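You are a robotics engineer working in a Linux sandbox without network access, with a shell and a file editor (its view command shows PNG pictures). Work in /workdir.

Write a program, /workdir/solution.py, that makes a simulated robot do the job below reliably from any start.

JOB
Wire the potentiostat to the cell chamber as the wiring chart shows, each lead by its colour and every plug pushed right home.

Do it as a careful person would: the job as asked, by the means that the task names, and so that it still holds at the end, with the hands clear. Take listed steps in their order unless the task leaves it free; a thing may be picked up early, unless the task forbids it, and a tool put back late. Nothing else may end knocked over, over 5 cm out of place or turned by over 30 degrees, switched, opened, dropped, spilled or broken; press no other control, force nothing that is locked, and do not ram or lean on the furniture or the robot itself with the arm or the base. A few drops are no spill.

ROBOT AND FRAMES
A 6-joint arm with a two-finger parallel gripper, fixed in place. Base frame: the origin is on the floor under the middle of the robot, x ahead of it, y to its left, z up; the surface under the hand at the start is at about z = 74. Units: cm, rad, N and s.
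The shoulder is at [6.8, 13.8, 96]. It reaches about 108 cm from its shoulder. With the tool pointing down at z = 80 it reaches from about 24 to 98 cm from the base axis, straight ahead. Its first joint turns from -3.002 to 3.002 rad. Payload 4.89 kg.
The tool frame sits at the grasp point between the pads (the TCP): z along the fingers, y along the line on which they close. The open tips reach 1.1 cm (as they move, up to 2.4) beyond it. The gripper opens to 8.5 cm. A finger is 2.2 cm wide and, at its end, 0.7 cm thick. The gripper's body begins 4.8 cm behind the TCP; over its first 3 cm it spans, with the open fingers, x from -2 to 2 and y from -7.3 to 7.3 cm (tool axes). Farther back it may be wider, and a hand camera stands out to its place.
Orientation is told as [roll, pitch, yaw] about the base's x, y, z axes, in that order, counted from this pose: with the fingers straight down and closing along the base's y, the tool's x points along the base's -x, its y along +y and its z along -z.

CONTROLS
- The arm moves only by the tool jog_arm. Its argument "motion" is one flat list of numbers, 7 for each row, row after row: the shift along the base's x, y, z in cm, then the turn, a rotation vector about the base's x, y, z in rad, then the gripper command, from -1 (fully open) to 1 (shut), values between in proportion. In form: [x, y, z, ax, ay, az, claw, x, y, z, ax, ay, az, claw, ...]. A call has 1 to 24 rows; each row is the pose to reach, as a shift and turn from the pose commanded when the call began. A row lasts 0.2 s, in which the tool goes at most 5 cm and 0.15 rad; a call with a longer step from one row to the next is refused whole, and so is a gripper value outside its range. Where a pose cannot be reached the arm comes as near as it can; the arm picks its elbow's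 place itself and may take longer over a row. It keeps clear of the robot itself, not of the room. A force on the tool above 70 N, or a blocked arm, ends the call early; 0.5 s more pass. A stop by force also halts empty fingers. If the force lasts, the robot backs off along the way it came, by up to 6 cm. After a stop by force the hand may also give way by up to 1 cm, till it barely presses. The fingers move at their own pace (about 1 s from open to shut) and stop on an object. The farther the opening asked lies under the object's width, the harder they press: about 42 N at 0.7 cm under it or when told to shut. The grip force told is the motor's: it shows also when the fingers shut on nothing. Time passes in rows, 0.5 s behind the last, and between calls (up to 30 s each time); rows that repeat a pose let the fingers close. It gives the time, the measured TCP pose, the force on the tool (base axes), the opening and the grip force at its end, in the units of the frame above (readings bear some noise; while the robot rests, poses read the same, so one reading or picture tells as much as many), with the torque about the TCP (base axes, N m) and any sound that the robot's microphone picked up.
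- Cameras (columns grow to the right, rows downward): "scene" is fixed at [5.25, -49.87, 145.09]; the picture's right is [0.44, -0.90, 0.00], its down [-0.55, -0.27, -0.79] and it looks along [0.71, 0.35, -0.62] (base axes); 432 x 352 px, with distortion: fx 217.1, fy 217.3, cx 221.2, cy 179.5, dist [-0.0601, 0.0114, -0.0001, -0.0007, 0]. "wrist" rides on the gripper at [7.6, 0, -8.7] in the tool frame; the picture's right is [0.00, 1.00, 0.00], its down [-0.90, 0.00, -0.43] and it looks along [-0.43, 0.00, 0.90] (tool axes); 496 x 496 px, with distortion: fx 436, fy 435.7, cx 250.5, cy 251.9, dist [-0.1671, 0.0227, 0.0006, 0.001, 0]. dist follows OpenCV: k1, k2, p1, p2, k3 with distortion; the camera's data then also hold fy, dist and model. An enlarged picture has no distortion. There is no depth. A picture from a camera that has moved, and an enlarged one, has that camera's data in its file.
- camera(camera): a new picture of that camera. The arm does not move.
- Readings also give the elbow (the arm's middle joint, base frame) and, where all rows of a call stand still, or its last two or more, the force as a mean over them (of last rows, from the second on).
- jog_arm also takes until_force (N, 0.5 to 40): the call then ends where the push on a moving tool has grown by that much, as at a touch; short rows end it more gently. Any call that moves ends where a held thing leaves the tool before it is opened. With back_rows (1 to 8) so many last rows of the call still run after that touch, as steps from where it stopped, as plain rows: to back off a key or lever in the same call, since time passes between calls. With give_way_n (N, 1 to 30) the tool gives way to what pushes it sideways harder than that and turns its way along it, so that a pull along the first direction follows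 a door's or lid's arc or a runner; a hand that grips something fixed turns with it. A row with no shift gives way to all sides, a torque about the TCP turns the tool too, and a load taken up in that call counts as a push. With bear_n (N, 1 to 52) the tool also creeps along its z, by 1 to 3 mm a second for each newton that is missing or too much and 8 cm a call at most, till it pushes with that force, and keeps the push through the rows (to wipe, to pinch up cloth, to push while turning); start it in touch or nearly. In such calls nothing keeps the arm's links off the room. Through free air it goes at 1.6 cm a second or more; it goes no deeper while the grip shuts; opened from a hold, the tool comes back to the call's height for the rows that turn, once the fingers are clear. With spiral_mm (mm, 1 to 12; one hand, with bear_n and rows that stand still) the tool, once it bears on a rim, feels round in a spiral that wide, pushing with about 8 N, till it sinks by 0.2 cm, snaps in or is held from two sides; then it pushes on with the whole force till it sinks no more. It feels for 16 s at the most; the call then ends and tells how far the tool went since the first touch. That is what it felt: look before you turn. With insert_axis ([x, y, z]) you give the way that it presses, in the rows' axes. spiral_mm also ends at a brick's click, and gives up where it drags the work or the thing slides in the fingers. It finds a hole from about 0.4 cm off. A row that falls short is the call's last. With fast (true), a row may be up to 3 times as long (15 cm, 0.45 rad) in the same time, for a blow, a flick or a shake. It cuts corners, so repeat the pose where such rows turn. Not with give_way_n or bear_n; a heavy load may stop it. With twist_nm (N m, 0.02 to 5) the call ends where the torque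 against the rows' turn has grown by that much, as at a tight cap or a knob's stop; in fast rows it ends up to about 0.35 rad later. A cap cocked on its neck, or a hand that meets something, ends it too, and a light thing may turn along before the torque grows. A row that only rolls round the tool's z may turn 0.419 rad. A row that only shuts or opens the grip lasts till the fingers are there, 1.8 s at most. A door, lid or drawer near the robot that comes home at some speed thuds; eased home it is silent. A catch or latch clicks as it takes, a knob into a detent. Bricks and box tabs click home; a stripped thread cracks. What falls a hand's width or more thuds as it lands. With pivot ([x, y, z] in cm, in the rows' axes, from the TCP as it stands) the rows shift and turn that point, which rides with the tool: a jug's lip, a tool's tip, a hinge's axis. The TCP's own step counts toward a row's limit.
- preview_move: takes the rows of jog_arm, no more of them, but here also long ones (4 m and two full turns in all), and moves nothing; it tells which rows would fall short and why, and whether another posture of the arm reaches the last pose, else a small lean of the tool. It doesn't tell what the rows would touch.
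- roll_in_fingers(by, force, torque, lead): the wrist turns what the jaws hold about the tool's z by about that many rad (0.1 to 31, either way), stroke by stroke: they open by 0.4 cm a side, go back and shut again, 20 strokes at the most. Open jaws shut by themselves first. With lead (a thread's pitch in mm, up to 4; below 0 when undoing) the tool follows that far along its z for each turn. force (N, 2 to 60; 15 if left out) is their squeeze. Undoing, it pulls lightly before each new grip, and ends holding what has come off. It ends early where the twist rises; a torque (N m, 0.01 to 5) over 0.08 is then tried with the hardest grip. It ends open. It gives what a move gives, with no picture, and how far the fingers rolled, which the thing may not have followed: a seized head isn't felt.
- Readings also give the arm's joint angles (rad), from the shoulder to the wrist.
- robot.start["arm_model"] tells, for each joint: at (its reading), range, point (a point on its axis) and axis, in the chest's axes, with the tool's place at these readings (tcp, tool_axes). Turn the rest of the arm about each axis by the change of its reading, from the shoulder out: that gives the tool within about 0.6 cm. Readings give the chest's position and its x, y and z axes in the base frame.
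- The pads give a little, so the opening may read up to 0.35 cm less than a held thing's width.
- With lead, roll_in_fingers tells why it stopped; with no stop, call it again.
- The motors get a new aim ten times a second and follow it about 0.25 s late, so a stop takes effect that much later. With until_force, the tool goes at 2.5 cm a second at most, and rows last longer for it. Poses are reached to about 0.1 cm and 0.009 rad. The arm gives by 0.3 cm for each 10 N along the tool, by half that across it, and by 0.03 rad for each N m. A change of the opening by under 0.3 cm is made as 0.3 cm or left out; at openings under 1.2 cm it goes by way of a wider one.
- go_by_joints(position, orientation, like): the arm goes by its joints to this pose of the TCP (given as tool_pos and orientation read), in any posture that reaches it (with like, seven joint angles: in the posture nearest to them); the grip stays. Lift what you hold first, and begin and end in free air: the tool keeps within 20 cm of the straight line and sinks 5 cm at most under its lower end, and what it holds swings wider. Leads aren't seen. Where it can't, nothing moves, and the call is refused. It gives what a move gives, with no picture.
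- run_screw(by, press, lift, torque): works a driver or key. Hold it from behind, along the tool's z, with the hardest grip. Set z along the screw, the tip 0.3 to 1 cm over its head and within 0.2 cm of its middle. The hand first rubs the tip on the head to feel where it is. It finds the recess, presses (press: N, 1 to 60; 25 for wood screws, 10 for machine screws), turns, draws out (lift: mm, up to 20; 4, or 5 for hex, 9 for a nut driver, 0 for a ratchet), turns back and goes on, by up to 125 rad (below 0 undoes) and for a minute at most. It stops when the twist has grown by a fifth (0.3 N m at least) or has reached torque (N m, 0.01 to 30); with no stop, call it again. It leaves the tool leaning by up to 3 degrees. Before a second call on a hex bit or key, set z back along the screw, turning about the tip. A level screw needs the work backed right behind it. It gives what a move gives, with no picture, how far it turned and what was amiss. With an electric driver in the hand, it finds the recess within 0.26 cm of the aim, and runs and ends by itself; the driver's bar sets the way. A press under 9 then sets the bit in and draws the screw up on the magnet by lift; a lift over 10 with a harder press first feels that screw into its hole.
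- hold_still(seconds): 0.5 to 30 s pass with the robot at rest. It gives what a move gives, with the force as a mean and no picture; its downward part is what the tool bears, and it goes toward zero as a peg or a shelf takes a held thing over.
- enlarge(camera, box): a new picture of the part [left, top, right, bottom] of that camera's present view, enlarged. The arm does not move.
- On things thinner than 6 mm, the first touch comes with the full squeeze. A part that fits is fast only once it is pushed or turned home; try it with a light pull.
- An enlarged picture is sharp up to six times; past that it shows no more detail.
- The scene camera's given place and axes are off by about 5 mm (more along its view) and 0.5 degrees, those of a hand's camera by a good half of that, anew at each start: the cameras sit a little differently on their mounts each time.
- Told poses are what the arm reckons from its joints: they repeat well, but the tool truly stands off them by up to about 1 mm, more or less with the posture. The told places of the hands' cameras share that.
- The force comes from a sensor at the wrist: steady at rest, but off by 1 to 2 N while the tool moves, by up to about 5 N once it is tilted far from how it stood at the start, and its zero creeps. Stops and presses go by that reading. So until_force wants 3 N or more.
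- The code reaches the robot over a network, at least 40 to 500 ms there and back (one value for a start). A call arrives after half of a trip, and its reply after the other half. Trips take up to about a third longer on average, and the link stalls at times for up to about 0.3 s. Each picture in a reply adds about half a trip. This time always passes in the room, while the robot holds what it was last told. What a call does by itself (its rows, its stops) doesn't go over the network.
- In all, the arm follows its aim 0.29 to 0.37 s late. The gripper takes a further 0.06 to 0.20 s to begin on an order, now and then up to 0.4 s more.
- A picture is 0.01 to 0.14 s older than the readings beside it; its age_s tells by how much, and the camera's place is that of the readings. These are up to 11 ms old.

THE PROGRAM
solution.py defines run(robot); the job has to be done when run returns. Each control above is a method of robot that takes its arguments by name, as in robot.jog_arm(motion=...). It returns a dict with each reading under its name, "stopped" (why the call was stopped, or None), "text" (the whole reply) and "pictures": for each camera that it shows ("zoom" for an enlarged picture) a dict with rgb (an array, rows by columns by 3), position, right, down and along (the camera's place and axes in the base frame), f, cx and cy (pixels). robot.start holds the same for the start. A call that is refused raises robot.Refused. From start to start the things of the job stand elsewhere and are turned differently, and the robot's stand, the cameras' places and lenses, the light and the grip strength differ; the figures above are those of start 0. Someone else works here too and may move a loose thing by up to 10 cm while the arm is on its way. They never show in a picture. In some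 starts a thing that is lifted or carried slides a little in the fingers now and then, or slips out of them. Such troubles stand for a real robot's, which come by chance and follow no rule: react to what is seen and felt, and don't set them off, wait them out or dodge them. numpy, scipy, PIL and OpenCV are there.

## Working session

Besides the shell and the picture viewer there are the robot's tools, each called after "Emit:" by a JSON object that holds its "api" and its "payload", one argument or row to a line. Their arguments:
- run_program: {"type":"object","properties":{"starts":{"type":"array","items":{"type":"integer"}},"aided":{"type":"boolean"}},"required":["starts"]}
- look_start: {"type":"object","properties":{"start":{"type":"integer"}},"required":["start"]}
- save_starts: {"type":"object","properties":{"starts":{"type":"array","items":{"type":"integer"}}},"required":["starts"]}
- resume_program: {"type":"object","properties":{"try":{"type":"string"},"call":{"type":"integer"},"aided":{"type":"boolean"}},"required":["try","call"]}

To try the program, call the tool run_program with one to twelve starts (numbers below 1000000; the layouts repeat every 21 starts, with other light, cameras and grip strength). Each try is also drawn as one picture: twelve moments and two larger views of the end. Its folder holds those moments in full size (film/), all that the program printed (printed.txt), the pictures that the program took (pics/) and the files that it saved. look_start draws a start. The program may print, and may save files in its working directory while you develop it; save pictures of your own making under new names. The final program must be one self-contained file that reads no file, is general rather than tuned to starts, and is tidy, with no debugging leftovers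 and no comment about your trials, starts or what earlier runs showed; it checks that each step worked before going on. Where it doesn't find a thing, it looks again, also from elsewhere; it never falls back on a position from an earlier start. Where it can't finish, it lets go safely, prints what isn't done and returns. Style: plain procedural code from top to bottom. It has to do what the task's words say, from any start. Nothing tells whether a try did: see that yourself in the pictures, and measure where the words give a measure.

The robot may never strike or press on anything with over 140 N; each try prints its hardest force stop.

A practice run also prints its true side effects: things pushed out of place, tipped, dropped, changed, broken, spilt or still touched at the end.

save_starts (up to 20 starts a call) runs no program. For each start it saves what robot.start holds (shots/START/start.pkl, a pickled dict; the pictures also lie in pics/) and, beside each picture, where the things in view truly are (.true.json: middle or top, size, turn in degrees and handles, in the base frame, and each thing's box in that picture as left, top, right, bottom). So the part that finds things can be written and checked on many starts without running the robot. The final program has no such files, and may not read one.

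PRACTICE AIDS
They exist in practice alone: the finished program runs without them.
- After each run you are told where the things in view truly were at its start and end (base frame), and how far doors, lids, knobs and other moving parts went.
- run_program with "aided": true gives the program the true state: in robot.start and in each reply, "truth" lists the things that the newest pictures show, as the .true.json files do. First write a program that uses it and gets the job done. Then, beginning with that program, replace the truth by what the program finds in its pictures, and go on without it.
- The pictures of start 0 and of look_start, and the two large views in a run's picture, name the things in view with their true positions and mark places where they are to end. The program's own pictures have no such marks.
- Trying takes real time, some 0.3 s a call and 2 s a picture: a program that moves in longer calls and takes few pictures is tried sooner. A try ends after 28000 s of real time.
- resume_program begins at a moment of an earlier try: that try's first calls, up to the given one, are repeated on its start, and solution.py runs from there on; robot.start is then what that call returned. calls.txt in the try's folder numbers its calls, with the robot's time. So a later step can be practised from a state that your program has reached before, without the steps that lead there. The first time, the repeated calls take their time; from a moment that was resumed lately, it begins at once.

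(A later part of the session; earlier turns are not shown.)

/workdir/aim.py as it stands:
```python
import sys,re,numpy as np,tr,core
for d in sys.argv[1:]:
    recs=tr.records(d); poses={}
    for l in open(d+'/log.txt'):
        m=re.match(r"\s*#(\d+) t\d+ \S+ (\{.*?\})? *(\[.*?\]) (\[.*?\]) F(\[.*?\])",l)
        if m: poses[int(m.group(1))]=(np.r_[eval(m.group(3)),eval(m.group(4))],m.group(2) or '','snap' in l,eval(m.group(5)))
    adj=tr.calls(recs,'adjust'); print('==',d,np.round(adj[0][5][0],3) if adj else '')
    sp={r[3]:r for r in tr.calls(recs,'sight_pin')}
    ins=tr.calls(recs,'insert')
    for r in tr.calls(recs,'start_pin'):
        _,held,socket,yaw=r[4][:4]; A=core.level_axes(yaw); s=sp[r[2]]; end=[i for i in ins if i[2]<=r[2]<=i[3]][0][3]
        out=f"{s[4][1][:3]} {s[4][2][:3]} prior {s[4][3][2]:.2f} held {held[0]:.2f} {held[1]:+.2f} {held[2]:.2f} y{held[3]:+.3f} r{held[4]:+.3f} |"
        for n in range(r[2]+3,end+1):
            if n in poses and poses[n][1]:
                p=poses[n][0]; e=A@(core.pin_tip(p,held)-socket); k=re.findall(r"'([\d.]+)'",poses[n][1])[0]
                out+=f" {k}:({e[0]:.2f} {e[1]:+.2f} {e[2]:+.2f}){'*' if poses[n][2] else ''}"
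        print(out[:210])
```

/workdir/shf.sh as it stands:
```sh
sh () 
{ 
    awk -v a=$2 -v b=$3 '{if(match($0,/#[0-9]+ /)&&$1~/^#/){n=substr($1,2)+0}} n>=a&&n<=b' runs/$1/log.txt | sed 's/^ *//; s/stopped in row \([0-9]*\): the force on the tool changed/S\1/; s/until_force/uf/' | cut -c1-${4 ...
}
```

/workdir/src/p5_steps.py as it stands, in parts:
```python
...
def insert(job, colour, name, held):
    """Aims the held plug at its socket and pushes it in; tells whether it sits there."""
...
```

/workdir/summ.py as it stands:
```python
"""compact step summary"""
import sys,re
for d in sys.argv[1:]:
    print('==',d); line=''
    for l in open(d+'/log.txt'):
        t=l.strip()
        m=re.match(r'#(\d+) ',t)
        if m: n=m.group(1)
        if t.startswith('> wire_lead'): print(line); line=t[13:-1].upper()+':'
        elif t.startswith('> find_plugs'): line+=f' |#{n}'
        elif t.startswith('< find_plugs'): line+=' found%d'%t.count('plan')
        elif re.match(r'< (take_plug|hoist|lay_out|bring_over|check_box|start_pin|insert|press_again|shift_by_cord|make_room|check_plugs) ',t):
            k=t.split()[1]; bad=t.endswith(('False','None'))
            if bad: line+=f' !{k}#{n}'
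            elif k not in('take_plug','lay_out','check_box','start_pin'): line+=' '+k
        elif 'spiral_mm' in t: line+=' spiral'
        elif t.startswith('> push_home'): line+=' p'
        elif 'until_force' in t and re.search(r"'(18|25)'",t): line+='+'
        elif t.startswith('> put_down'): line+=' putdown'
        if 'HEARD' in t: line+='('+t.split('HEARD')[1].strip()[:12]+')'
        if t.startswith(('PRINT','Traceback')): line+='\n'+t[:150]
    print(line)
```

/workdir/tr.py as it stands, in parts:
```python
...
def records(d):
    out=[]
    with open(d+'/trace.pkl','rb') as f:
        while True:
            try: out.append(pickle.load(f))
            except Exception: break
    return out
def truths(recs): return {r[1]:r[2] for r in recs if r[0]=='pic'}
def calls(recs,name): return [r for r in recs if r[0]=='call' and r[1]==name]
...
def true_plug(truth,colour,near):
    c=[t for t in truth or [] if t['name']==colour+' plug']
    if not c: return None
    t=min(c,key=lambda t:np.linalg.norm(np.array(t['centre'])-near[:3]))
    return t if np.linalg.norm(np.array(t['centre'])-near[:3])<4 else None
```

```bash
cd /workdir; python3 summ.py runs/013_start* | cut -c1-420; python3 aim.py runs/013_start{5,8,10,18} | cut -c1-200 | grep -v "| 9:([^)]*) 18:([^)]*)\*$"
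```

```text
== runs/013_start10
 make_room
YELLOW: |#20 found2 hoist p+(snap) insert |#54 found1 bring_over p+(snap) insert
RED: |#79 found2 hoist p+(snap) insert |#115 found1 bring_over spiral spiral spiral !start_pin#161 !insert#161 putdown |#167 found1 bring_over spiral p+(snap) insert
WHITE: |#195 found2 hoist spiral p+(snap) insert |#230 found1 bring_over p+(snap) insert
BLUE: |#255 found2 hoist p+(snap) insert |#293 found1 bring_over p+(snap) insert
GREEN: |#318 found2 hoist spiral p+(snap) insert |#353 found1 bring_over p+(snap) insert check_plugs check_plugs
PRINT Done: all ten plugs are home.
== runs/013_start18
 make_room
YELLOW: |#28 found2 hoist p+(snap) insert |#60 found1 bring_over p+(snap) insert
RED: |#85 found2 hoist p+(snap) insert |#119 found1 bring_over spiral spiral spiral !start_pin#161 !insert#161 putdown |#167 found1 bring_over p+(snap) insert
WHITE: |#192 found2 hoist p+(snap) insert |#227 found1 bring_over spiral p+(snap) insert
BLUE: |#253 found2 hoist p+(snap) insert |#286 found1 bring_over p+(snap) insert
GREEN: |#311 found2 hoist p+(snap) insert |#346 found1 bring_over p+(snap) insert check_plugs check_plugs
PRINT Done: all ten plugs are home.
== runs/013_start5
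 make_room
YELLOW: |#20 found2 hoist p+(snap) insert |#54 found1 bring_over p+ p+ press_again insert
RED: |#98 found2 hoist p+(snap) insert |#132 found1 bring_over p+(snap) insert
WHITE: |#157 found2 hoist p+(snap) insert |#192 found1 !take_plug#199 putdown |#200 found1 putdown shift_by_cord |#218 found1 !take_plug#225 putdown |#226 found1 putdown shift_by_cord |#239 found1 putdown shift_by_cord |#252 found1 !take_plug#259 putdown
BLUE: |#260 found2 hoist p+(snap) insert |#296 found1 bring_over p+(snap) insert
GREEN: |#321 found2 hoist p+ p+ press_again insert |#374 found1 bring_over p+(snap) insert p+(snap) press_again p+(snap) press_again !check_plugs#420 check_plugs
YELLOW:
RED:
WHITE: |#423 found1 !take_plug#430 putdown |#431 found1 putdown shift_by_cord |#443 found1 putdown shift_by_cord |#461 found1 bring_over p+(snap) insert
BLUE:
GREEN: check_plugs check_plugs
PRINT Done: all ten plugs are home.
== runs/013_start8
 make_room
YELLOW: |#20 found2 hoist p+(snap) insert |#52 found1 bring_over spiral p+(snap) insert
RED: |#78 found2 hoist !insert#105 putdown |#111 found2 hoist p+(snap) insert |#149 found1 !bring_over#161 putdown |#165 found1 bring_over spiral p+(snap) insert
WHITE: |#205 found2 hoist p+(snap) insert |#238 found1 bring_over spiral p+(snap) insert
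BLUE: |#266 found2 hoist p+(snap) insert |#298 found1 bring_over p+(snap) insert
GREEN: |#323 found2 hoist p+(snap) insert |#358 found1 bring_over p+(snap) insert check_plugs check_plugs
PRINT Done: all ten plugs are home.
== runs/013_start5 [ 0.383 -0.289 -0.694 -0.002 -0.    -0.   ]
yel pot prior -2.04 held 2.17 -0.04 -2.04 y+0.005 r+0.060 | 9:(1.20 -0.01 -0.06) 18:(1.29 -0.04 -0.11) 20:(1.69 -0.20 -0.21) 20:(1.95 -0.19 -0.15) 26:(2.49 -0.31 -0.31) 8:(1.95 -0.00 +0.09) 18:(1.97 -
blu cha prior -2.10 held 2.10 -0.04 -1.99 y+0.000 r+0.000 | 9:(1.45 -0.02 -0.07) 18:(1.52 -0.03 -0.08) 20:(1.92 -0.01 -0.12)*
gre pot prior -2.05 held 2.19 -0.04 -2.03 y+0.005 r+0.060 | 9:(1.33 +0.00 -0.04) 18:(1.93 +0.13 -0.22) 20:(2.60 +0.22 -0.34) 20:(3.13 +0.25 -0.20) 26:(3.95 +0.16 -0.33) 8:(2.02 +0.01 +0.11) 18:(2.00 +
== runs/013_start8 [ 0.206  0.22   0.045 -0.003 -0.002 -0.002]
yel pot prior -2.11 held 1.80 +0.08 -2.01 y+0.000 r+0.060 | 9:(0.10 -0.01 +0.02) 10:(1.13 -0.02 +0.10) 18:(1.82 -0.01 +0.04)*
red cha prior -2.81 held 1.73 +0.05 -2.53 y+0.000 r-0.302 | 9:(0.01 -0.00 +0.02) 10:(1.21 -0.04 +0.09) 18:(1.34 +0.01 +0.10) 20:(1.88 +0.02 +0.06)*
whi cha prior -2.44 held 1.87 +0.01 -2.25 y-0.005 r-0.217 | 9:(0.17 -0.03 +0.03) 10:(1.32 -0.04 +0.03) 18:(1.48 -0.03 +0.04) 20:(1.76 -0.07 -0.00)*
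== runs/013_start10 [ 0.146 -0.128  0.422 -0.001  0.002  0.003]
red pot prior -1.77 held 1.77 +0.12 -1.69 y+0.030 r+0.198 | 9:(0.37 -0.08 -0.03) 10:(0.83 -0.13 +0.30) 9:(-0.24 +0.03 -0.35) 9:(-0.19 -0.07 -0.31) 9:(0.70 -0.06 -0.36) 10:(0.77 -0.41 -0.82) 9:(0.09 +0
red pot prior -2.63 held 1.86 +0.11 -2.46 y+0.000 r-0.302 | 9:(0.08 -0.02 +0.01) 10:(1.26 -0.03 +0.02) 18:(1.75 -0.01 +0.01)*
whi pot prior -2.01 held 2.03 +0.17 -1.81 y+0.000 r+0.112 | 9:(0.93 -0.00 -0.03) 10:(1.53 +0.16 -0.39) 18:(2.04 +0.22 -0.37)*
blu cha prior -2.08 held 1.97 +0.16 -2.06 y+0.005 r+0.086 | 9:(1.28 +0.05 -0.08) 18:(1.29 +0.04 -0.07) 20:(1.31 +0.05 -0.16) 20:(2.01 +0.04 -0.11)*
gre pot prior -2.16 held 2.03 +0.17 -2.07 y+0.005 r+0.112 | 9:(0.21 -0.05 -0.03) 10:(1.20 +0.03 -0.01) 18:(2.02 +0.09 -0.04)*
== runs/013_start18 [ 0.145  0.009 -0.017  0.    -0.002  0.   ]
red pot prior -0.81 held 2.04 +0.02 -1.44 y-0.005 r+0.358 | 9:(0.52 -0.03 -0.02) 10:(0.52 -0.06 +0.58) 9:(-0.08 -0.01 -0.45) 9:(-0.10 -0.01 -0.50) 9:(0.51 +0.01 -0.48) 10:(0.59 -0.08 +0.10) 9:(0.03 +0
whi cha prior -2.78 held 1.94 +0.02 -2.67 y+0.000 r-0.342 | 9:(1.09 +0.02 -0.04) 10:(1.34 +0.14 -0.10) 18:(2.15 +0.24 -0.16)*
```

View /workdir/runs/013_start8/film.png

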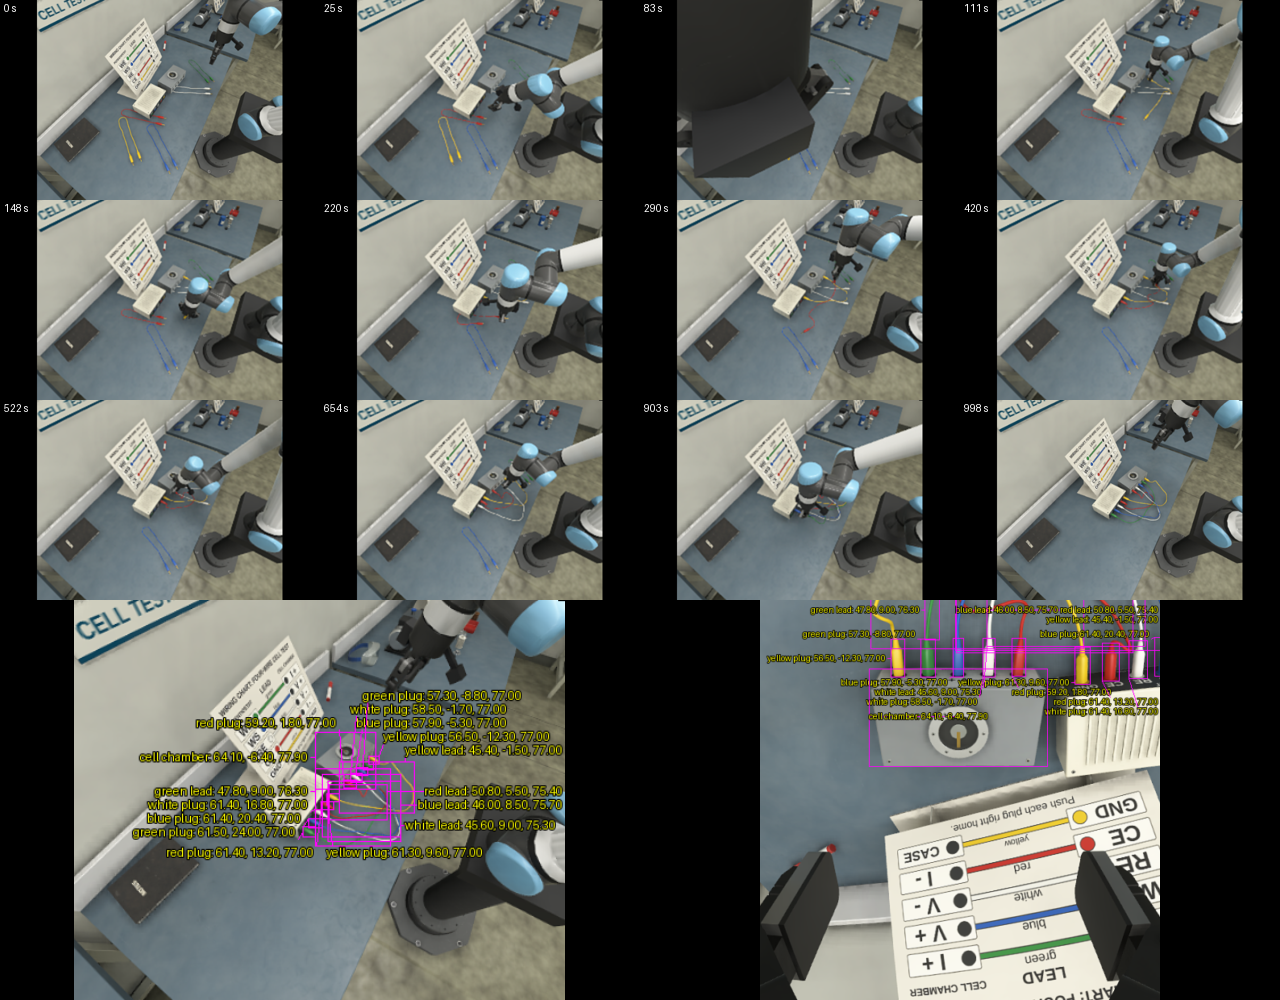

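```bash
cd /workdir; cat > tmp/rise2.py <<'E'
import sys; sys.path.insert(0,'/workdir')
import numpy as np,tr,core,pickle
for d in sys.argv[1:]:
    recs=tr.records(d); T=tr.truths(recs); fits=tr.calls(recs,'fit_plug'); takes=tr.calls(recs,'take_plug')
    for s in tr.calls(recs,'sight_pin'):
        F=[x for x in fits if s[2]<x[2]<=s[3]]; v=F[0][4][0][0]; prior=s[4][3]
        best=max(F,key=lambda f:f[5][1]); t=tr.true_plug(T[v['n']],s[4][1],best[5][0])
        tk=[x for x in takes if x[3]<=s[2]][-1]; bf=[x for x in fits if tk[2]<x[2]<=tk[3] and len(x[4][0])==2]
        tb=tr.true_plug(T[bf[0][4][0][-1]['n']],s[4][1],bf[0][5][0]); pitch=-np.arcsin(v['tool'][0,2]*np.cos(0)+0) 
        tool=v['tool']; pitch=np.arcsin(tool[2,0])
        h=s[5][0]; tru=np.radians(t['tilt']-90)+pitch if t else np.nan
        if h is None or abs(h[4])>0 or abs(tru)>0.04 or abs(prior[4])>0:
            print(d[-7:],s[3],s[4][1][:3],s[4][2][:3],'bench true',tb and (tb['centre'][2],round(np.radians(tb['tilt']-90),2)),'fit z %.2f r %+.2f'%(bf[0][5][0][2],bf[0][5][0][4]),'| hand true r %+.3f z %.1f'%(tru,t['centre'][2] if t else 0),'raw r %+.3f z %.2f m %.2f'%(best[5][0][4]+pitch,best[5][0][2],best[5][1]),'used',None if h is None else round(h[4],3))
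E
python3 tmp/rise2.py runs/013_start{5,8,10,18}
```

```text
_start5 72 yel pot bench true (74.6, np.float64(0.0)) fit z 74.58 r -0.02 | hand true r +0.015 z 77.1 raw r +0.040 z 76.99 m 0.89 used 0.06
_start5 185 whi pot bench true (74.6, np.float64(0.0)) fit z 74.55 r -0.01 | hand true r +0.032 z 77.1 raw r +0.040 z 77.16 m 0.71 used 0.06
_start5 348 gre pot bench true (74.6, np.float64(0.0)) fit z 74.56 r -0.03 | hand true r +0.015 z 77.1 raw r +0.040 z 76.98 m 0.72 used 0.06
_start8 70 yel pot bench true (74.6, np.float64(0.0)) fit z 74.57 r -0.01 | hand true r +0.033 z 76.9 raw r +0.040 z 77.03 m 0.85 used 0.06
_start8 195 red cha bench true (75.0, np.float64(-0.35)) fit z 74.64 r -0.37 | hand true r -0.272 z 77.1 raw r -0.280 z 77.31 m 0.83 used -0.302
_start8 256 whi cha bench true (74.8, np.float64(-0.19)) fit z 74.61 r -0.19 | hand true r -0.195 z 77.0 raw r -0.195 z 77.15 m 0.65 used -0.217
_start8 291 blu cha bench true (74.6, np.float64(0.0)) fit z 74.56 r -0.02 | hand true r -0.040 z 76.9 raw r -0.040 z 76.92 m 0.72 used -0.044
_start8 316 blu pot bench true (74.6, np.float64(0.0)) fit z 74.61 r -0.02 | hand true r +0.049 z 77.1 raw r +0.040 z 77.07 m 0.73 used 0.06
_start8 351 gre pot bench true (74.6, np.float64(0.0)) fit z 74.65 r -0.03 | hand true r +0.045 z 77.1 raw r +0.040 z 77.09 m 0.69 used 0.06
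start10 146 red pot bench true (74.8, np.float64(-0.26)) fit z 75.69 r +0.17 | hand true r +0.103 z 76.7 raw r +0.160 z 77.09 m 0.65 used 0.198
start10 187 red pot bench true (75.0, np.float64(-0.3)) fit z 74.69 r -0.30 | hand true r -0.306 z 77.0 raw r -0.280 z 77.10 m 0.69 used -0.302
start10 222 whi pot bench true (74.6, np.float64(0.0)) fit z 74.62 r -0.03 | hand true r +0.045 z 77.2 raw r +0.080 z 77.16 m 0.73 used 0.112
start10 248 whi cha bench true (74.7, np.float64(-0.05)) fit z 74.52 r -0.07 | hand true r -0.036 z 77.2 raw r -0.040 z 77.13 m 0.72 used -0.044
start10 282 blu cha bench true (74.6, np.float64(0.0)) fit z 74.58 r -0.02 | hand true r +0.033 z 77.1 raw r +0.060 z 77.01 m 0.76 used 0.086
start10 345 gre pot bench true (74.6, np.float64(0.0)) fit z 74.82 r -0.05 | hand true r +0.080 z 77.1 raw r +0.080 z 77.11 m 0.76 used 0.112
start18 146 red pot bench true (76.1, np.float64(0.66)) fit z 76.58 r +0.69 | hand true r +0.652 z 76.0 raw r +0.320 z 75.52 m 0.84 used 0.358
start18 245 whi cha bench true (75.0, np.float64(-0.37)) fit z 74.68 r -0.36 | hand true r -0.354 z 77.3 raw r -0.320 z 77.18 m 0.56 used -0.342
```

```bash
cd /workdir; . ./shf.sh; sh 013_start8 88 110 150 | grep -v "fit_plug\|^>" ; sh 013_start8 157 164 150| grep -v "fit_plug\|^>"; echo; sh 013_start5 193 217 200 | grep -v "< fit_plug \[\[view#[0-9]*\], \|right_way\|^>"
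```

```text
#88 t209 17 {'uf': '8'} [56.98, 22.07, 76.81] [0.005, 0.002, -2.838] F[0.0, 0.6, -0.9] w2.52
#89 t210 1  [56.97, 22.07, 76.8] [0.005, 0.002, -2.838] F[0.1, 0.9, -0.6] w1.24
< take_plug  = [1.942, 0.0, -2.257, 0.0, 0.0]
#90 t212 1 {'uf': '8'} [56.98, 22.09, 78.77] [0.005, 0.0, -2.838] F[0.6, 0.4, -2.5] w1.24
#91 t220 9 {'uf': '8'} [45.0, 22.08, 90.48] [0.005, 0.002, -2.812] F[1.2, -0.1, -1.5] w1.24
#92 t229 20 {'uf': '8'} [45.07, 22.08, 109.66] [0.006, 0.0, -2.803] F[1.6, 0.3, -2.6] w1.24 STOP S11 by as much as was asked; the commanded pose now l
#93 t237 9 {'uf': '22'} [60.83, 26.48, 109.63] [0.005, 0.004, -2.798] F[-0.3, 0.6, -1.5] w1.24
#94 t248 13 {'uf': '22'} [60.97, 26.59, 134.05] [0.005, 0.004, -2.789] F[0.2, 0.5, -1.2] w1.24
#95 t255 9 {'uf': '22'} [44.95, 22.01, 133.95] [0.005, 0.003, -2.807] F[-0.3, 0.5, -1.5] w1.24
< hoist  = True
#96 t260 20  [50.16, 32.33, 134.03] [-0.002, -0.005, -0.08] F[-0.3, 0.0, -1.6] w1.24
#97 camera wrist 
< clear_spot  = [43.997, 30.742]
#98 t263 2  [49.56, 30.35, 133.92] [0.0, 0.005, -0.08] F[0.6, 0.0, -1.3] w1.24
#99 t265 5  [49.39, 30.29, 125.06] [-0.003, -0.004, -0.08] F[0.6, 0.3, -0.8] w1.24
#100 t269 16  [50.18, 1.45, 112.35] [0.002, 0.0, -0.08] F[0.3, 0.5, -1.4] w1.24
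#101 t272 12  [50.15, 1.49, 88.71] [0.0, -0.002, -0.08] F[0.7, 0.4, -0.5] w1.24
< lay_out  = True
#102 t275 5 {'uf': '10'} [50.12, 1.52, 88.72] [0.0, -0.697, -0.08] F[0.5, -0.5, -1.5] w1.24
#103 camera wrist 
< follow_box [view#103, array(1330,), [59.178, -6.435, -0.079], 0.900] = [[59.216, -6.423, -0.079], 0.781]
< check_box  = True
#104 t278 5  [52.78, 1.29, 85.22] [-0.002, -0.002, -0.073] F[0.0, 0.3, -0.8] w1.24
#105 t281 13 {'uf': '6'} [54.15, 1.16, 79.69] [0.002, -0.005, -0.08] F[-1.3, -0.2, 3.0] w1.24 STOP S13 by as much as was asked; the commanded pose now
< insert  = False
#106 t290 10 {'uf': '8'} [47.72, 1.24, 97.89] [-0.002, 0.0, -0.08] F[0.1, 0.3, -0.8] w1.24
#107 camera wrist 
< clear_spot  = [40.997, 7.96]
#108 t299 9 {'uf': '8'} [41.04, 7.98, 84.07] [-0.002, 0.0, -0.08] F[0.0, 0.1, -0.4] w1.24
#109 t302 8 {'uf': '5'} [41.02, 7.88, 79.68] [0.002, -0.005, -0.08] F[-1.3, -0.1, 3.3] w1.24 STOP S7 by as much as was asked; the commanded pose now l
#110 t304 1  [40.99, 7.87, 79.68] [0.002, -0.003, -0.08] F[0.7, 0.1, -0.9] w2.52
#157 t415 1  [48.53, -12.93, 85.02] [0.0, 0.0, -0.55] F[0.4, 0.7, -1.1] w2.45
#158 t420 16 {'uf': '8'} [48.45, -12.84, 77.14] [0.0, 0.0, -0.55] F[0.3, 0.3, -1.4] w2.45
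#159 t422 1  [48.46, -12.84, 77.17] [0.0, 0.0, -0.55] F[1.4, -0.3, -0.6] w1.24
< take_plug  = [1.943, 0.0, -2.616, 0.0, -0.275]
#160 t424 1 {'uf': '8'} [48.34, -12.84, 79.14] [-0.002, 0.002, -0.55] F[-0.4, 0.7, -2.1] w1.24
#161 t426 4 {'uf': '8'} [48.69, -12.89, 81.54] [0.0, 0.0, -0.55] F[5.4, 0.6, -4.6] w1.24 STOP S2 by as much as was asked; the commanded pose now lies 
< bring_over  = False
#162 t428 9 {'uf': '8'} [48.5, -12.75, 82.93] [0.0, 0.002, -0.548] F[3.5, 0.8, -5.1] w1.24 STOP S2 by as much as was asked; the commanded pose now lie
#163 t431 6 {'uf': '5'} [48.35, -12.9, 77.12] [0.0, 0.0, -0.55] F[0.3, 0.1, -0.8] w1.24
#164 t433 1  [48.33, -12.9, 77.17] [0.0, 0.0, -0.55] F[-1.0, -0.1, -1.1] w2.48

#193 t425 10  [40.84, -9.77, 106.54] [0.009, 0.096, 0.002] F[-0.1, -0.3, -0.4] w8.52
#194 camera wrist 
< plugs_near [view#194, white, [48.987, -9.848, 74.6], 28] = [plan, [[1.000, [51.988, -10.282, 74.6, -2.573, 0.0]], [0.790, [57.258, -5.993, 74.6, -0.933, 0.0]]]]
#195 enlarge wrist [184, 222, 318, 356]
< plugs_near [view#195, white, [53.252, -9.475, 74.6], 6] = [plan, [[1.000, [51.81, -10.486, 74.6, -2.573, 0.0]], [0.555, [57.167, -6.21, 74.6, -1.053, 0.0]]]]
< plugs_in_close_view  = [plan, [[51.893, -10.29, 74.681, -2.558, -0.005]]]
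< find_plugs  = [[[51.893, -10.29, 74.681, -2.558, -0.005], plan]]
< best_plug [[[[51.893, -10.29, 74.681, -2.558, -0.005], plan]], []] = [51.893, -10.29, 74.681, -2.558, -0.005]
#196 t430 19  [56.31, -13.4, 87.56] [-0.003, 0.004, -2.558] F[0.4, -0.6, 0.3] w2.48
#197 enlarge wrist [56, 113, 259, 316]
#198 t431 2  [53.57, -9.19, 86.48] [-0.002, 0.004, -2.557] F[0.2, -1.0, -0.2] w2.48
#199 enlarge wrist [143, 114, 360, 331]
< plugs_near [view#199, white, [53.145, -9.464, 74.688], 6] = [plan, [[0.865, [51.209, -10.861, 74.6, -2.313, 0.0]]]]
< plugs_in_close_view  = [plan, []]
< take_plug  = None
#200 t433 1  [53.58, -9.22, 86.49] [-0.005, 0.004, -2.557] F[0.5, -1.2, -0.5] w2.48
< put_down  = None
#201 t437 19  [45.4, -9.04, 105.98] [0.002, 0.097, 0.0] F[0.2, -0.7, -0.8] w8.52
#202 camera wrist 
< plugs_near [view#202, white, [53.57, -9.19, 74.0], 28] = [plan, [[1.000, [51.921, -10.324, 74.6, -2.543, 0.0]], [0.772, [56.967, -6.029, 74.6, -0.953, 0.0]], [0.612, [47.341, 3.103, 74.6, 2.44, 0.0]
#203 enlarge wrist [175, 178, 316, 319]
< plugs_near [view#203, white, [53.161, -9.48, 74.6], 6] = [plan, [[1.000, [51.862, -10.414, 74.6, -2.513, 0.0]]]]
< plugs_in_close_view  = [plan, [[51.833, -10.332, 74.671, -2.538, 0.0]]]
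< find_plugs  = [[[51.833, -10.332, 74.671, -2.538, 0.0], plan]]
< best_plug [[[[51.833, -10.332, 74.671, -2.538, 0.0], plan]], [[51.893, -10.29, 74.681, -2.558, -0.005]]] = None
#204 t439 2  [53.52, -9.49, 108.08] [0.002, 0.101, -0.003] F[-0.6, -1.3, -0.7] w8.52
#205 camera wrist 
#206 t441 5  [57.77, -3.08, 88.35] [-0.002, 0.101, 0.004] F[-0.2, -0.3, 0.1] w8.52
#207 camera wrist 
#208 t443 7  [54.38, -3.29, 86.44] [0.003, -0.003, -0.902] F[0.2, -0.4, -0.2] w2.44
#209 t448 20 {'uf': '6'} [54.33, -3.29, 76.92] [0.003, -0.003, -0.899] F[1.0, -0.6, 0.1] w2.44
#210 t449 2 {'uf': '6'} [54.39, -3.3, 76.41] [0.003, -0.003, -0.899] F[0.4, -0.3, 0.2] w2.44
#211 t451 1  [54.38, -3.3, 76.41] [0.004, -0.004, -0.907] F[0.0, -0.6, 0.1] w0.24
#212 t454 8 {'uf': '8'} [54.35, -3.25, 84.38] [0.004, -0.004, -0.907] F[0.2, -0.4, -1.1] w0.24
#213 t461 7 {'uf': '8'} [52.94, -3.31, 98.07] [-0.004, 0.0, -0.909] F[0.6, -0.4, -1.4] w0.24
#214 camera wrist 
< clear_spot  = [49.787, -1.65]
#215 t467 8 {'uf': '8'} [49.82, -1.58, 83.95] [-0.004, 0.0, -0.908] F[0.7, -0.7, 0.1] w0.24
#216 t471 7 {'uf': '5'} [49.79, -1.63, 77.02] [0.003, -0.004, -0.899] F[0.3, -0.5, 0.0] w0.24
#217 t472 1  [49.79, -1.64, 77.03] [0.007, 0.005, -0.899] F[0.5, -0.6, -0.1] w2.52
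```

```bash
cd /workdir && ls && cat build.sh && wc -l src/*.py && cat src/p1_base.py src/p4_arm.py
```

```text
__pycache__
aim.py
build.sh
core.py
dev.py
devsol.py
ins.py
insd.py
land.py
lib0.py
mont.py
pics
runs
shf.sh
shots
solution.py
src
start0
summ.py
tmp
tr.py
tracer.py
v1.py
#!/bin/sh
cd /workdir && cat src/p1_base.py src/p2_panels.py src/p3_plugs.py src/p4_arm.py src/p5_steps.py > core.py && python3 -c "import core"
  184 src/p1_base.py
  104 src/p2_panels.py
  106 src/p3_plugs.py
   90 src/p4_arm.py
  563 src/p5_steps.py
 1047 total
"""Wire the potentiostat to the cell chamber with five banana leads.

Lengths are in cm, angles in rad, forces in N, places in the robot's base frame.
A box's pose is (x, y, yaw) of the middle of its front panel, yaw pointing into the box.
A plug's pose is (x, y, z, yaw, rise) of the front of its body, yaw and rise pointing along its pin.
"""
import itertools

import cv2
import numpy as np
from scipy import ndimage, optimize
from scipy.spatial.transform import Rotation

# The sockets of each panel from left to right, and the wiring chart.
LABELS = {'potentiostat': ('WE', 'WS', 'RE', 'CE', 'GND'), 'chamber': ('I-', 'V-', 'V+', 'I+', 'CASE')}
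CHART = {'yellow': ('GND', 'CASE'), 'red': ('CE', 'I-'), 'white': ('RE', 'V-'),
         'blue': ('WS', 'V+'), 'green': ('WE', 'I+')}

# Boxes: depth, width and height; sockets in a box's own axes (inward, left, up).
BENCH = 74.0
BOX_SIZE = {'potentiostat': (12.0, 20.0, 7.3), 'chamber': (11.0, 20.0, 7.8)}
SOCKETS = np.array([[0.0, 3.6 * (2 - k), 3.0] for k in range(5)])
DISC_RADIUS, RING_RADIUS, HOLE_RADIUS = 1.0, 0.325, 0.25

# Plugs: lengths from the front of the body. Each row of the outline is a point on one side of it (along the
# pin, sideways, toward the rim that shows foremost) and its normal (sideways, ahead), longer where it is less sure.
PIN, BODY, PLUG_END, PLUG_RADIUS = 1.8, 3.0, 4.5, 0.6
OUTLINE = np.array([[0.7, 0.19, 0, 1, 0], [1.0, 0.195, 0, 1, 0], [1.3, 0.19, 0, 1, 0.05], [1.56, 0.18, 0, 0.95, 0.3],
                    [1.73, 0.11, 0.03, 0.7, 0.7], [1.8, 0.03, 0.05, 0.2, 1],
                    [-0.08, 0.3, 0.55, 0.2, 2.5], [-0.08, 0.4, 0.5, 0.8, 2.3],
                    [-0.3, 0.6, 0, 2.5, 0], [-1.1, 0.6, 0, 2.5, 0], [-1.9, 0.6, 0, 2.5, 0], [-2.7, 0.6, 0, 2.5, 0],
                    [-3.21, 0.56, 0, 0.9, -0.45], [-3.42, 0.49, 0, 0.85, -0.5], [-3.7, 0.355, 0, 1, -0.1],
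                    [-4.0, 0.317, 0, 1, -0.1], [-4.3, 0.282, 0, 1, -0.1], [-4.53, 0.23, 0, 0.3, -0.95]])

# Colours as logarithms: socket discs against their panel (R, G, B), leads against the bench (R/G, B/G).
DISC_COLOUR = {'potentiostat': np.array([[0.25, 1.1, 0.2], [0.0, 0.7, 1.25], [1.85, 1.7, 1.55],
                                         [1.6, 0.0, -0.25], [1.8, 1.5, -0.25]]),
               'chamber': np.full((5, 3), -1.3)}
TINT = {'red': (1.2, -0.18), 'green': (-0.54, -0.65), 'blue': (-0.36, 0.48), 'yellow': (0.25, -1.16),
        'gold': (0.25, -0.6)}

# The hand: the fingertips' reach past the TCP, where the TCP is behind and above a plug's front, the openings.
FINGERTIP = 2.42
GRIP_BACK, GRIP_ABOVE = 2.0, 2.0
WIDE, AJAR, SHUT = 8.5, 2.5, 0.0

# Heights of the TCP for going about, for the overview and for a lead to hang free; how far a lead hangs down.
CARRY, OVERVIEW, HOIST = BENCH + 12.5, BENCH + 38, BENCH + 60
HANG = 52.0

# The arm: how near to its base it gets down to the bench, how far out it hoists, how far its wrist turns.
NEAREST, FARTHEST, WRIST_TURN = 33.3, 61.0, 3.02

# The pin's gap to the panel while it is aimed, and how deep it goes before it meets the socket's spring.
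STAND_OFF, FREE_DEPTH = 1.8, 1.4

UP = np.array([0.0, 0.0, 1.0])


# ---------------------------------------------------------------- geometry

def wrap(angle):
    return (angle + np.pi) % (2 * np.pi) - np.pi


def unit(vectors):
    return vectors / np.linalg.norm(vectors, axis=-1, keepdims=True)


def level_axes(yaw):
    """Rows: ahead, left and up for a heading."""
    c, s = np.cos(yaw), np.sin(yaw)
    return np.array([[c, s, 0.0], [-s, c, 0.0], UP])


def tool_axes(orientation):
    """Columns: the tool's x, y and z."""
    return Rotation.from_euler('xyz', orientation).as_matrix() * [-1, 1, -1]


def place(poses, local):
    """Points given in the axes of things that stand on the bench at (x, y, yaw), in the base frame."""
    poses, local = np.asarray(poses, float), np.asarray(local, float)
    x, y, yaw = (poses[..., i].reshape(poses.shape[:-1] + (1,) * (local.ndim - 1)) for i in range(3))
    c, s = np.cos(yaw), np.sin(yaw)
    return np.stack(np.broadcast_arrays(x + c * local[..., 0] - s * local[..., 1],
                                        y + s * local[..., 0] + c * local[..., 1], BENCH + local[..., 2]), -1)


def in_axes_of(pose, points):
    """The inverse of place."""
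    return (np.asarray(points) - [pose[0], pose[1], BENCH]) @ level_axes(pose[2]).T


def pin_axis(plugs):
    yaw, rise = plugs[..., 3], plugs[..., 4]
    return np.stack([np.cos(yaw) * np.cos(rise), np.sin(yaw) * np.cos(rise), np.sin(rise)], -1)


def lattice(*ranges):
    """All combinations of the given values, one in each row."""
    return np.array(list(itertools.product(*ranges)), float)


def bench_grid(low, high, step, z):
    x, y = np.meshgrid(np.arange(low[0], high[0], step), np.arange(low[1], high[1], step), indexing='ij')
    return np.stack([x, y, np.full_like(x, z)], -1)


def climb(score, start, strides, halvings):
    """Pattern search for the highest score; each row of strides is one direction to search in."""
    moves = lattice(*[(0, -1, 1)] * len(strides)) @ np.asarray(strides, float)
    best = np.array(start, float)
    for _ in range(halvings):
        for _ in range(10):
            values = score(best + moves)
            pick = np.argmax(values)
            best = best + moves[pick]
            if pick == 0:
                break
        moves = moves / 2
    return best, values[pick]


# ---------------------------------------------------------------- pictures

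def mounted(view, mount):
    """The view with its camera's told place and axes corrected by a shift and a turn in the camera's axes."""
    told = np.array([view['right'], view['down'], view['along']], float)
    return dict(view, at=np.array(view['position']) + mount[:3] @ told,
                axes=Rotation.from_rotvec(mount[3:]).as_matrix() @ told)


def make_view(picture, mount):
    view = mounted(picture, mount)
    view['log'] = np.log(cv2.GaussianBlur(picture['rgb'].astype(np.float32), (0, 0), 0.7) + 8)
    return view


def project(view, points):
    seen = (np.asarray(points) - view['at']) @ view['axes'].T
    depth = np.maximum(seen[..., 2], 1e-3)
    x, y = seen[..., 0] / depth, seen[..., 1] / depth
    squared = np.minimum(x * x + y * y, 4)
    if 'dist' in view:
        k1, k2, p1, p2, k3 = view['dist']
        gain = 1 + squared * (k1 + squared * (k2 + squared * k3))
        x, y = (x * gain + 2 * p1 * x * y + p2 * (squared + 2 * x * x),
                y * gain + p1 * (squared + 2 * y * y) + 2 * p2 * x * y)
    pixels = np.stack([view['f'] * x + view['cx'], view.get('fy', view['f']) * y + view['cy']], -1)
    return np.where(((seen[..., 2] < 1) | (squared > 1.2))[..., None], -1e3, pixels)


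def sample(view, points):
    """The log colours seen at the points, and whether they lie in the picture."""
    pixels = project(view, points).astype(np.float32)
    count = pixels.size // 2
    block = np.resize(pixels, (count // 1024 + 1, 1024, 2))
    colours = cv2.remap(view['log'], block, None, cv2.INTER_LINEAR, borderMode=cv2.BORDER_REPLICATE)
    inside = ((pixels >= 0) & (pixels <= np.array(view['log'].shape[1::-1]) - 1)).all(-1)
    return colours.reshape(-1, 3)[:count].reshape(pixels.shape[:-1] + (3,)), inside


def hidden_by(view, points, origin, axes, low, high):
    """Whether a block, given by its bounds in its own axes, stands between the camera and the points."""
    eye = (view['at'] - origin) @ axes.T
    rays = (points - view['at']) @ axes.T + 1e-9
    first, second = (np.array(low) - eye) / rays, (np.array(high) - eye) / rays
    enter, leave = np.minimum(first, second).max(-1), np.maximum(first, second).min(-1)
    return (enter < leave) & (enter < 1) & (leave > 0)


def contrast(view, points, normals, spans):
    """How strongly the colour changes across each point along its normal, as a mean over several spans."""
    total = 0
    for span in spans:
        inner, inner_seen = sample(view, points - span * normals)
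        outer, outer_seen = sample(view, points + span * normals)
        change = inner - outer
        change = change - 0.6 * change.mean(-1, keepdims=True)
        total = total + np.tanh(np.linalg.norm(change, axis=-1) / 0.6) * (inner_seen & outer_seen)
    return total / len(spans)


# ---------------------------------------------------------------- the arm and its camera

def hand_pose(job):
    """The TCP's (x, y, z, roll, pitch, yaw), with the yaw counted as the wrist is wound."""
    pose = np.r_[job['now']['tool_pos'], job['now']['orientation']]
    joints = job['now']['joint angles']
    pose[5] += 2 * np.pi * np.round((joints[0] - joints[6] - pose[5]) / (2 * np.pi))
    return pose


def arm_turn(point):
    """The angle of the first joint with the TCP over a point."""
    return np.arctan2(point[1], point[0] - 6) - np.arcsin(min(1, 13.4 / np.hypot(point[0] - 6, point[1])))


def wound(point, heading):
    """The yaw nearest to a heading that the wrist can take with the TCP over that point."""
    return arm_turn(point) + np.clip(wrap(heading - arm_turn(point)), -WRIST_TURN, WRIST_TURN)


def jog(job, steps, **limits):
    """Runs rows of shift and turn with the present grip; tells whether they ran to their end."""
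    claw = float(np.clip(1 - 2 * job['opening'] / 8.52, -1, 1))
    job['now'] = job['robot'].jog_arm(motion=[float(value) for step in steps for value in (*step, claw)], **limits)
    job['snapped'] |= 'snap' in str(job['now'].get('heard'))
    return not job['now']['stopped']


def move(job, goal, stride=4.5, **limits):
    """Goes straight to a pose of the TCP; tells whether it got there unhindered."""
    goal = np.r_[goal[:5], np.clip(goal[5], arm_turn(goal) - WRIST_TURN, arm_turn(goal) + WRIST_TURN)]
    for _ in range(12):
        here = hand_pose(job)
        way = goal - here
        count = int(np.ceil(max(np.linalg.norm(way[:3]) / stride, np.linalg.norm(way[3:]) / 0.14, 1)))
        steps = [[*way[:3] * part, *Rotation.from_matrix(
                  tool_axes(here[3:] + way[3:] * part) @ tool_axes(here[3:]).T).as_rotvec()]
                 for part in np.arange(1, min(count, 20) + 1) / count]
        if not jog(job, steps, **limits):
            return False
        if count <= 20:
            break
    return np.linalg.norm(hand_pose(job)[:3] - goal[:3]) < 1


def shift(job, offset, stride=4.5, **limits):
    return move(job, hand_pose(job) + [*offset, 0, 0, 0], stride, **limits)


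def rise_to(job, height, **limits):
    gap = height - hand_pose(job)[2]
    return gap < 0.3 or shift(job, gap * UP, **limits)


def set_grip(job, opening):
    job['opening'] = opening
    jog(job, [np.zeros(6)])


def holds_plug(job):
    return 0.9 < job['now']['gripper_width'] < 1.45


def finish_view(job, picture):
    return dict(make_view(picture, job['mount']), tcp=np.array(job['now']['tool_pos']),
                tool=tool_axes(job['now']['orientation']), opening=job['now']['gripper_width'])


def look(job):
    return finish_view(job, job['robot'].camera(camera='wrist')['pictures']['wrist'])


def look_closely(job, point, reach):
    """An enlarged view of what lies within reach of a point."""
    lens, pose = job['lens'], hand_pose(job)
    tool = tool_axes(pose[3:])
    camera = dict(lens, at=pose[:3] + tool @ lens['at'], axes=lens['axes'] @ tool.T)
    half = np.clip(reach * lens['f'] / np.linalg.norm(point - camera['at']), 42, lens['size'] / 2)
    u, v = np.clip(project(camera, point), half, lens['size'] - half)
    box = [int(u - half), int(v - half), int(u + half), int(v + half)]
    return finish_view(job, job['robot'].enlarge(camera='wrist', box=box)['pictures']['zoom'])


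def facing(job, point, distance, yaw, pitch, above=0.0):
    """The pose of the TCP from which the camera sees a point at that distance, above its middle by an angle."""
    tool = tool_axes([0, pitch, yaw])
    sight = tool @ ([0, -np.sin(above), np.cos(above)] @ job['lens']['axes'])
    return np.r_[point - distance * sight - tool @ job['lens']['at'], 0, pitch, yaw]
```

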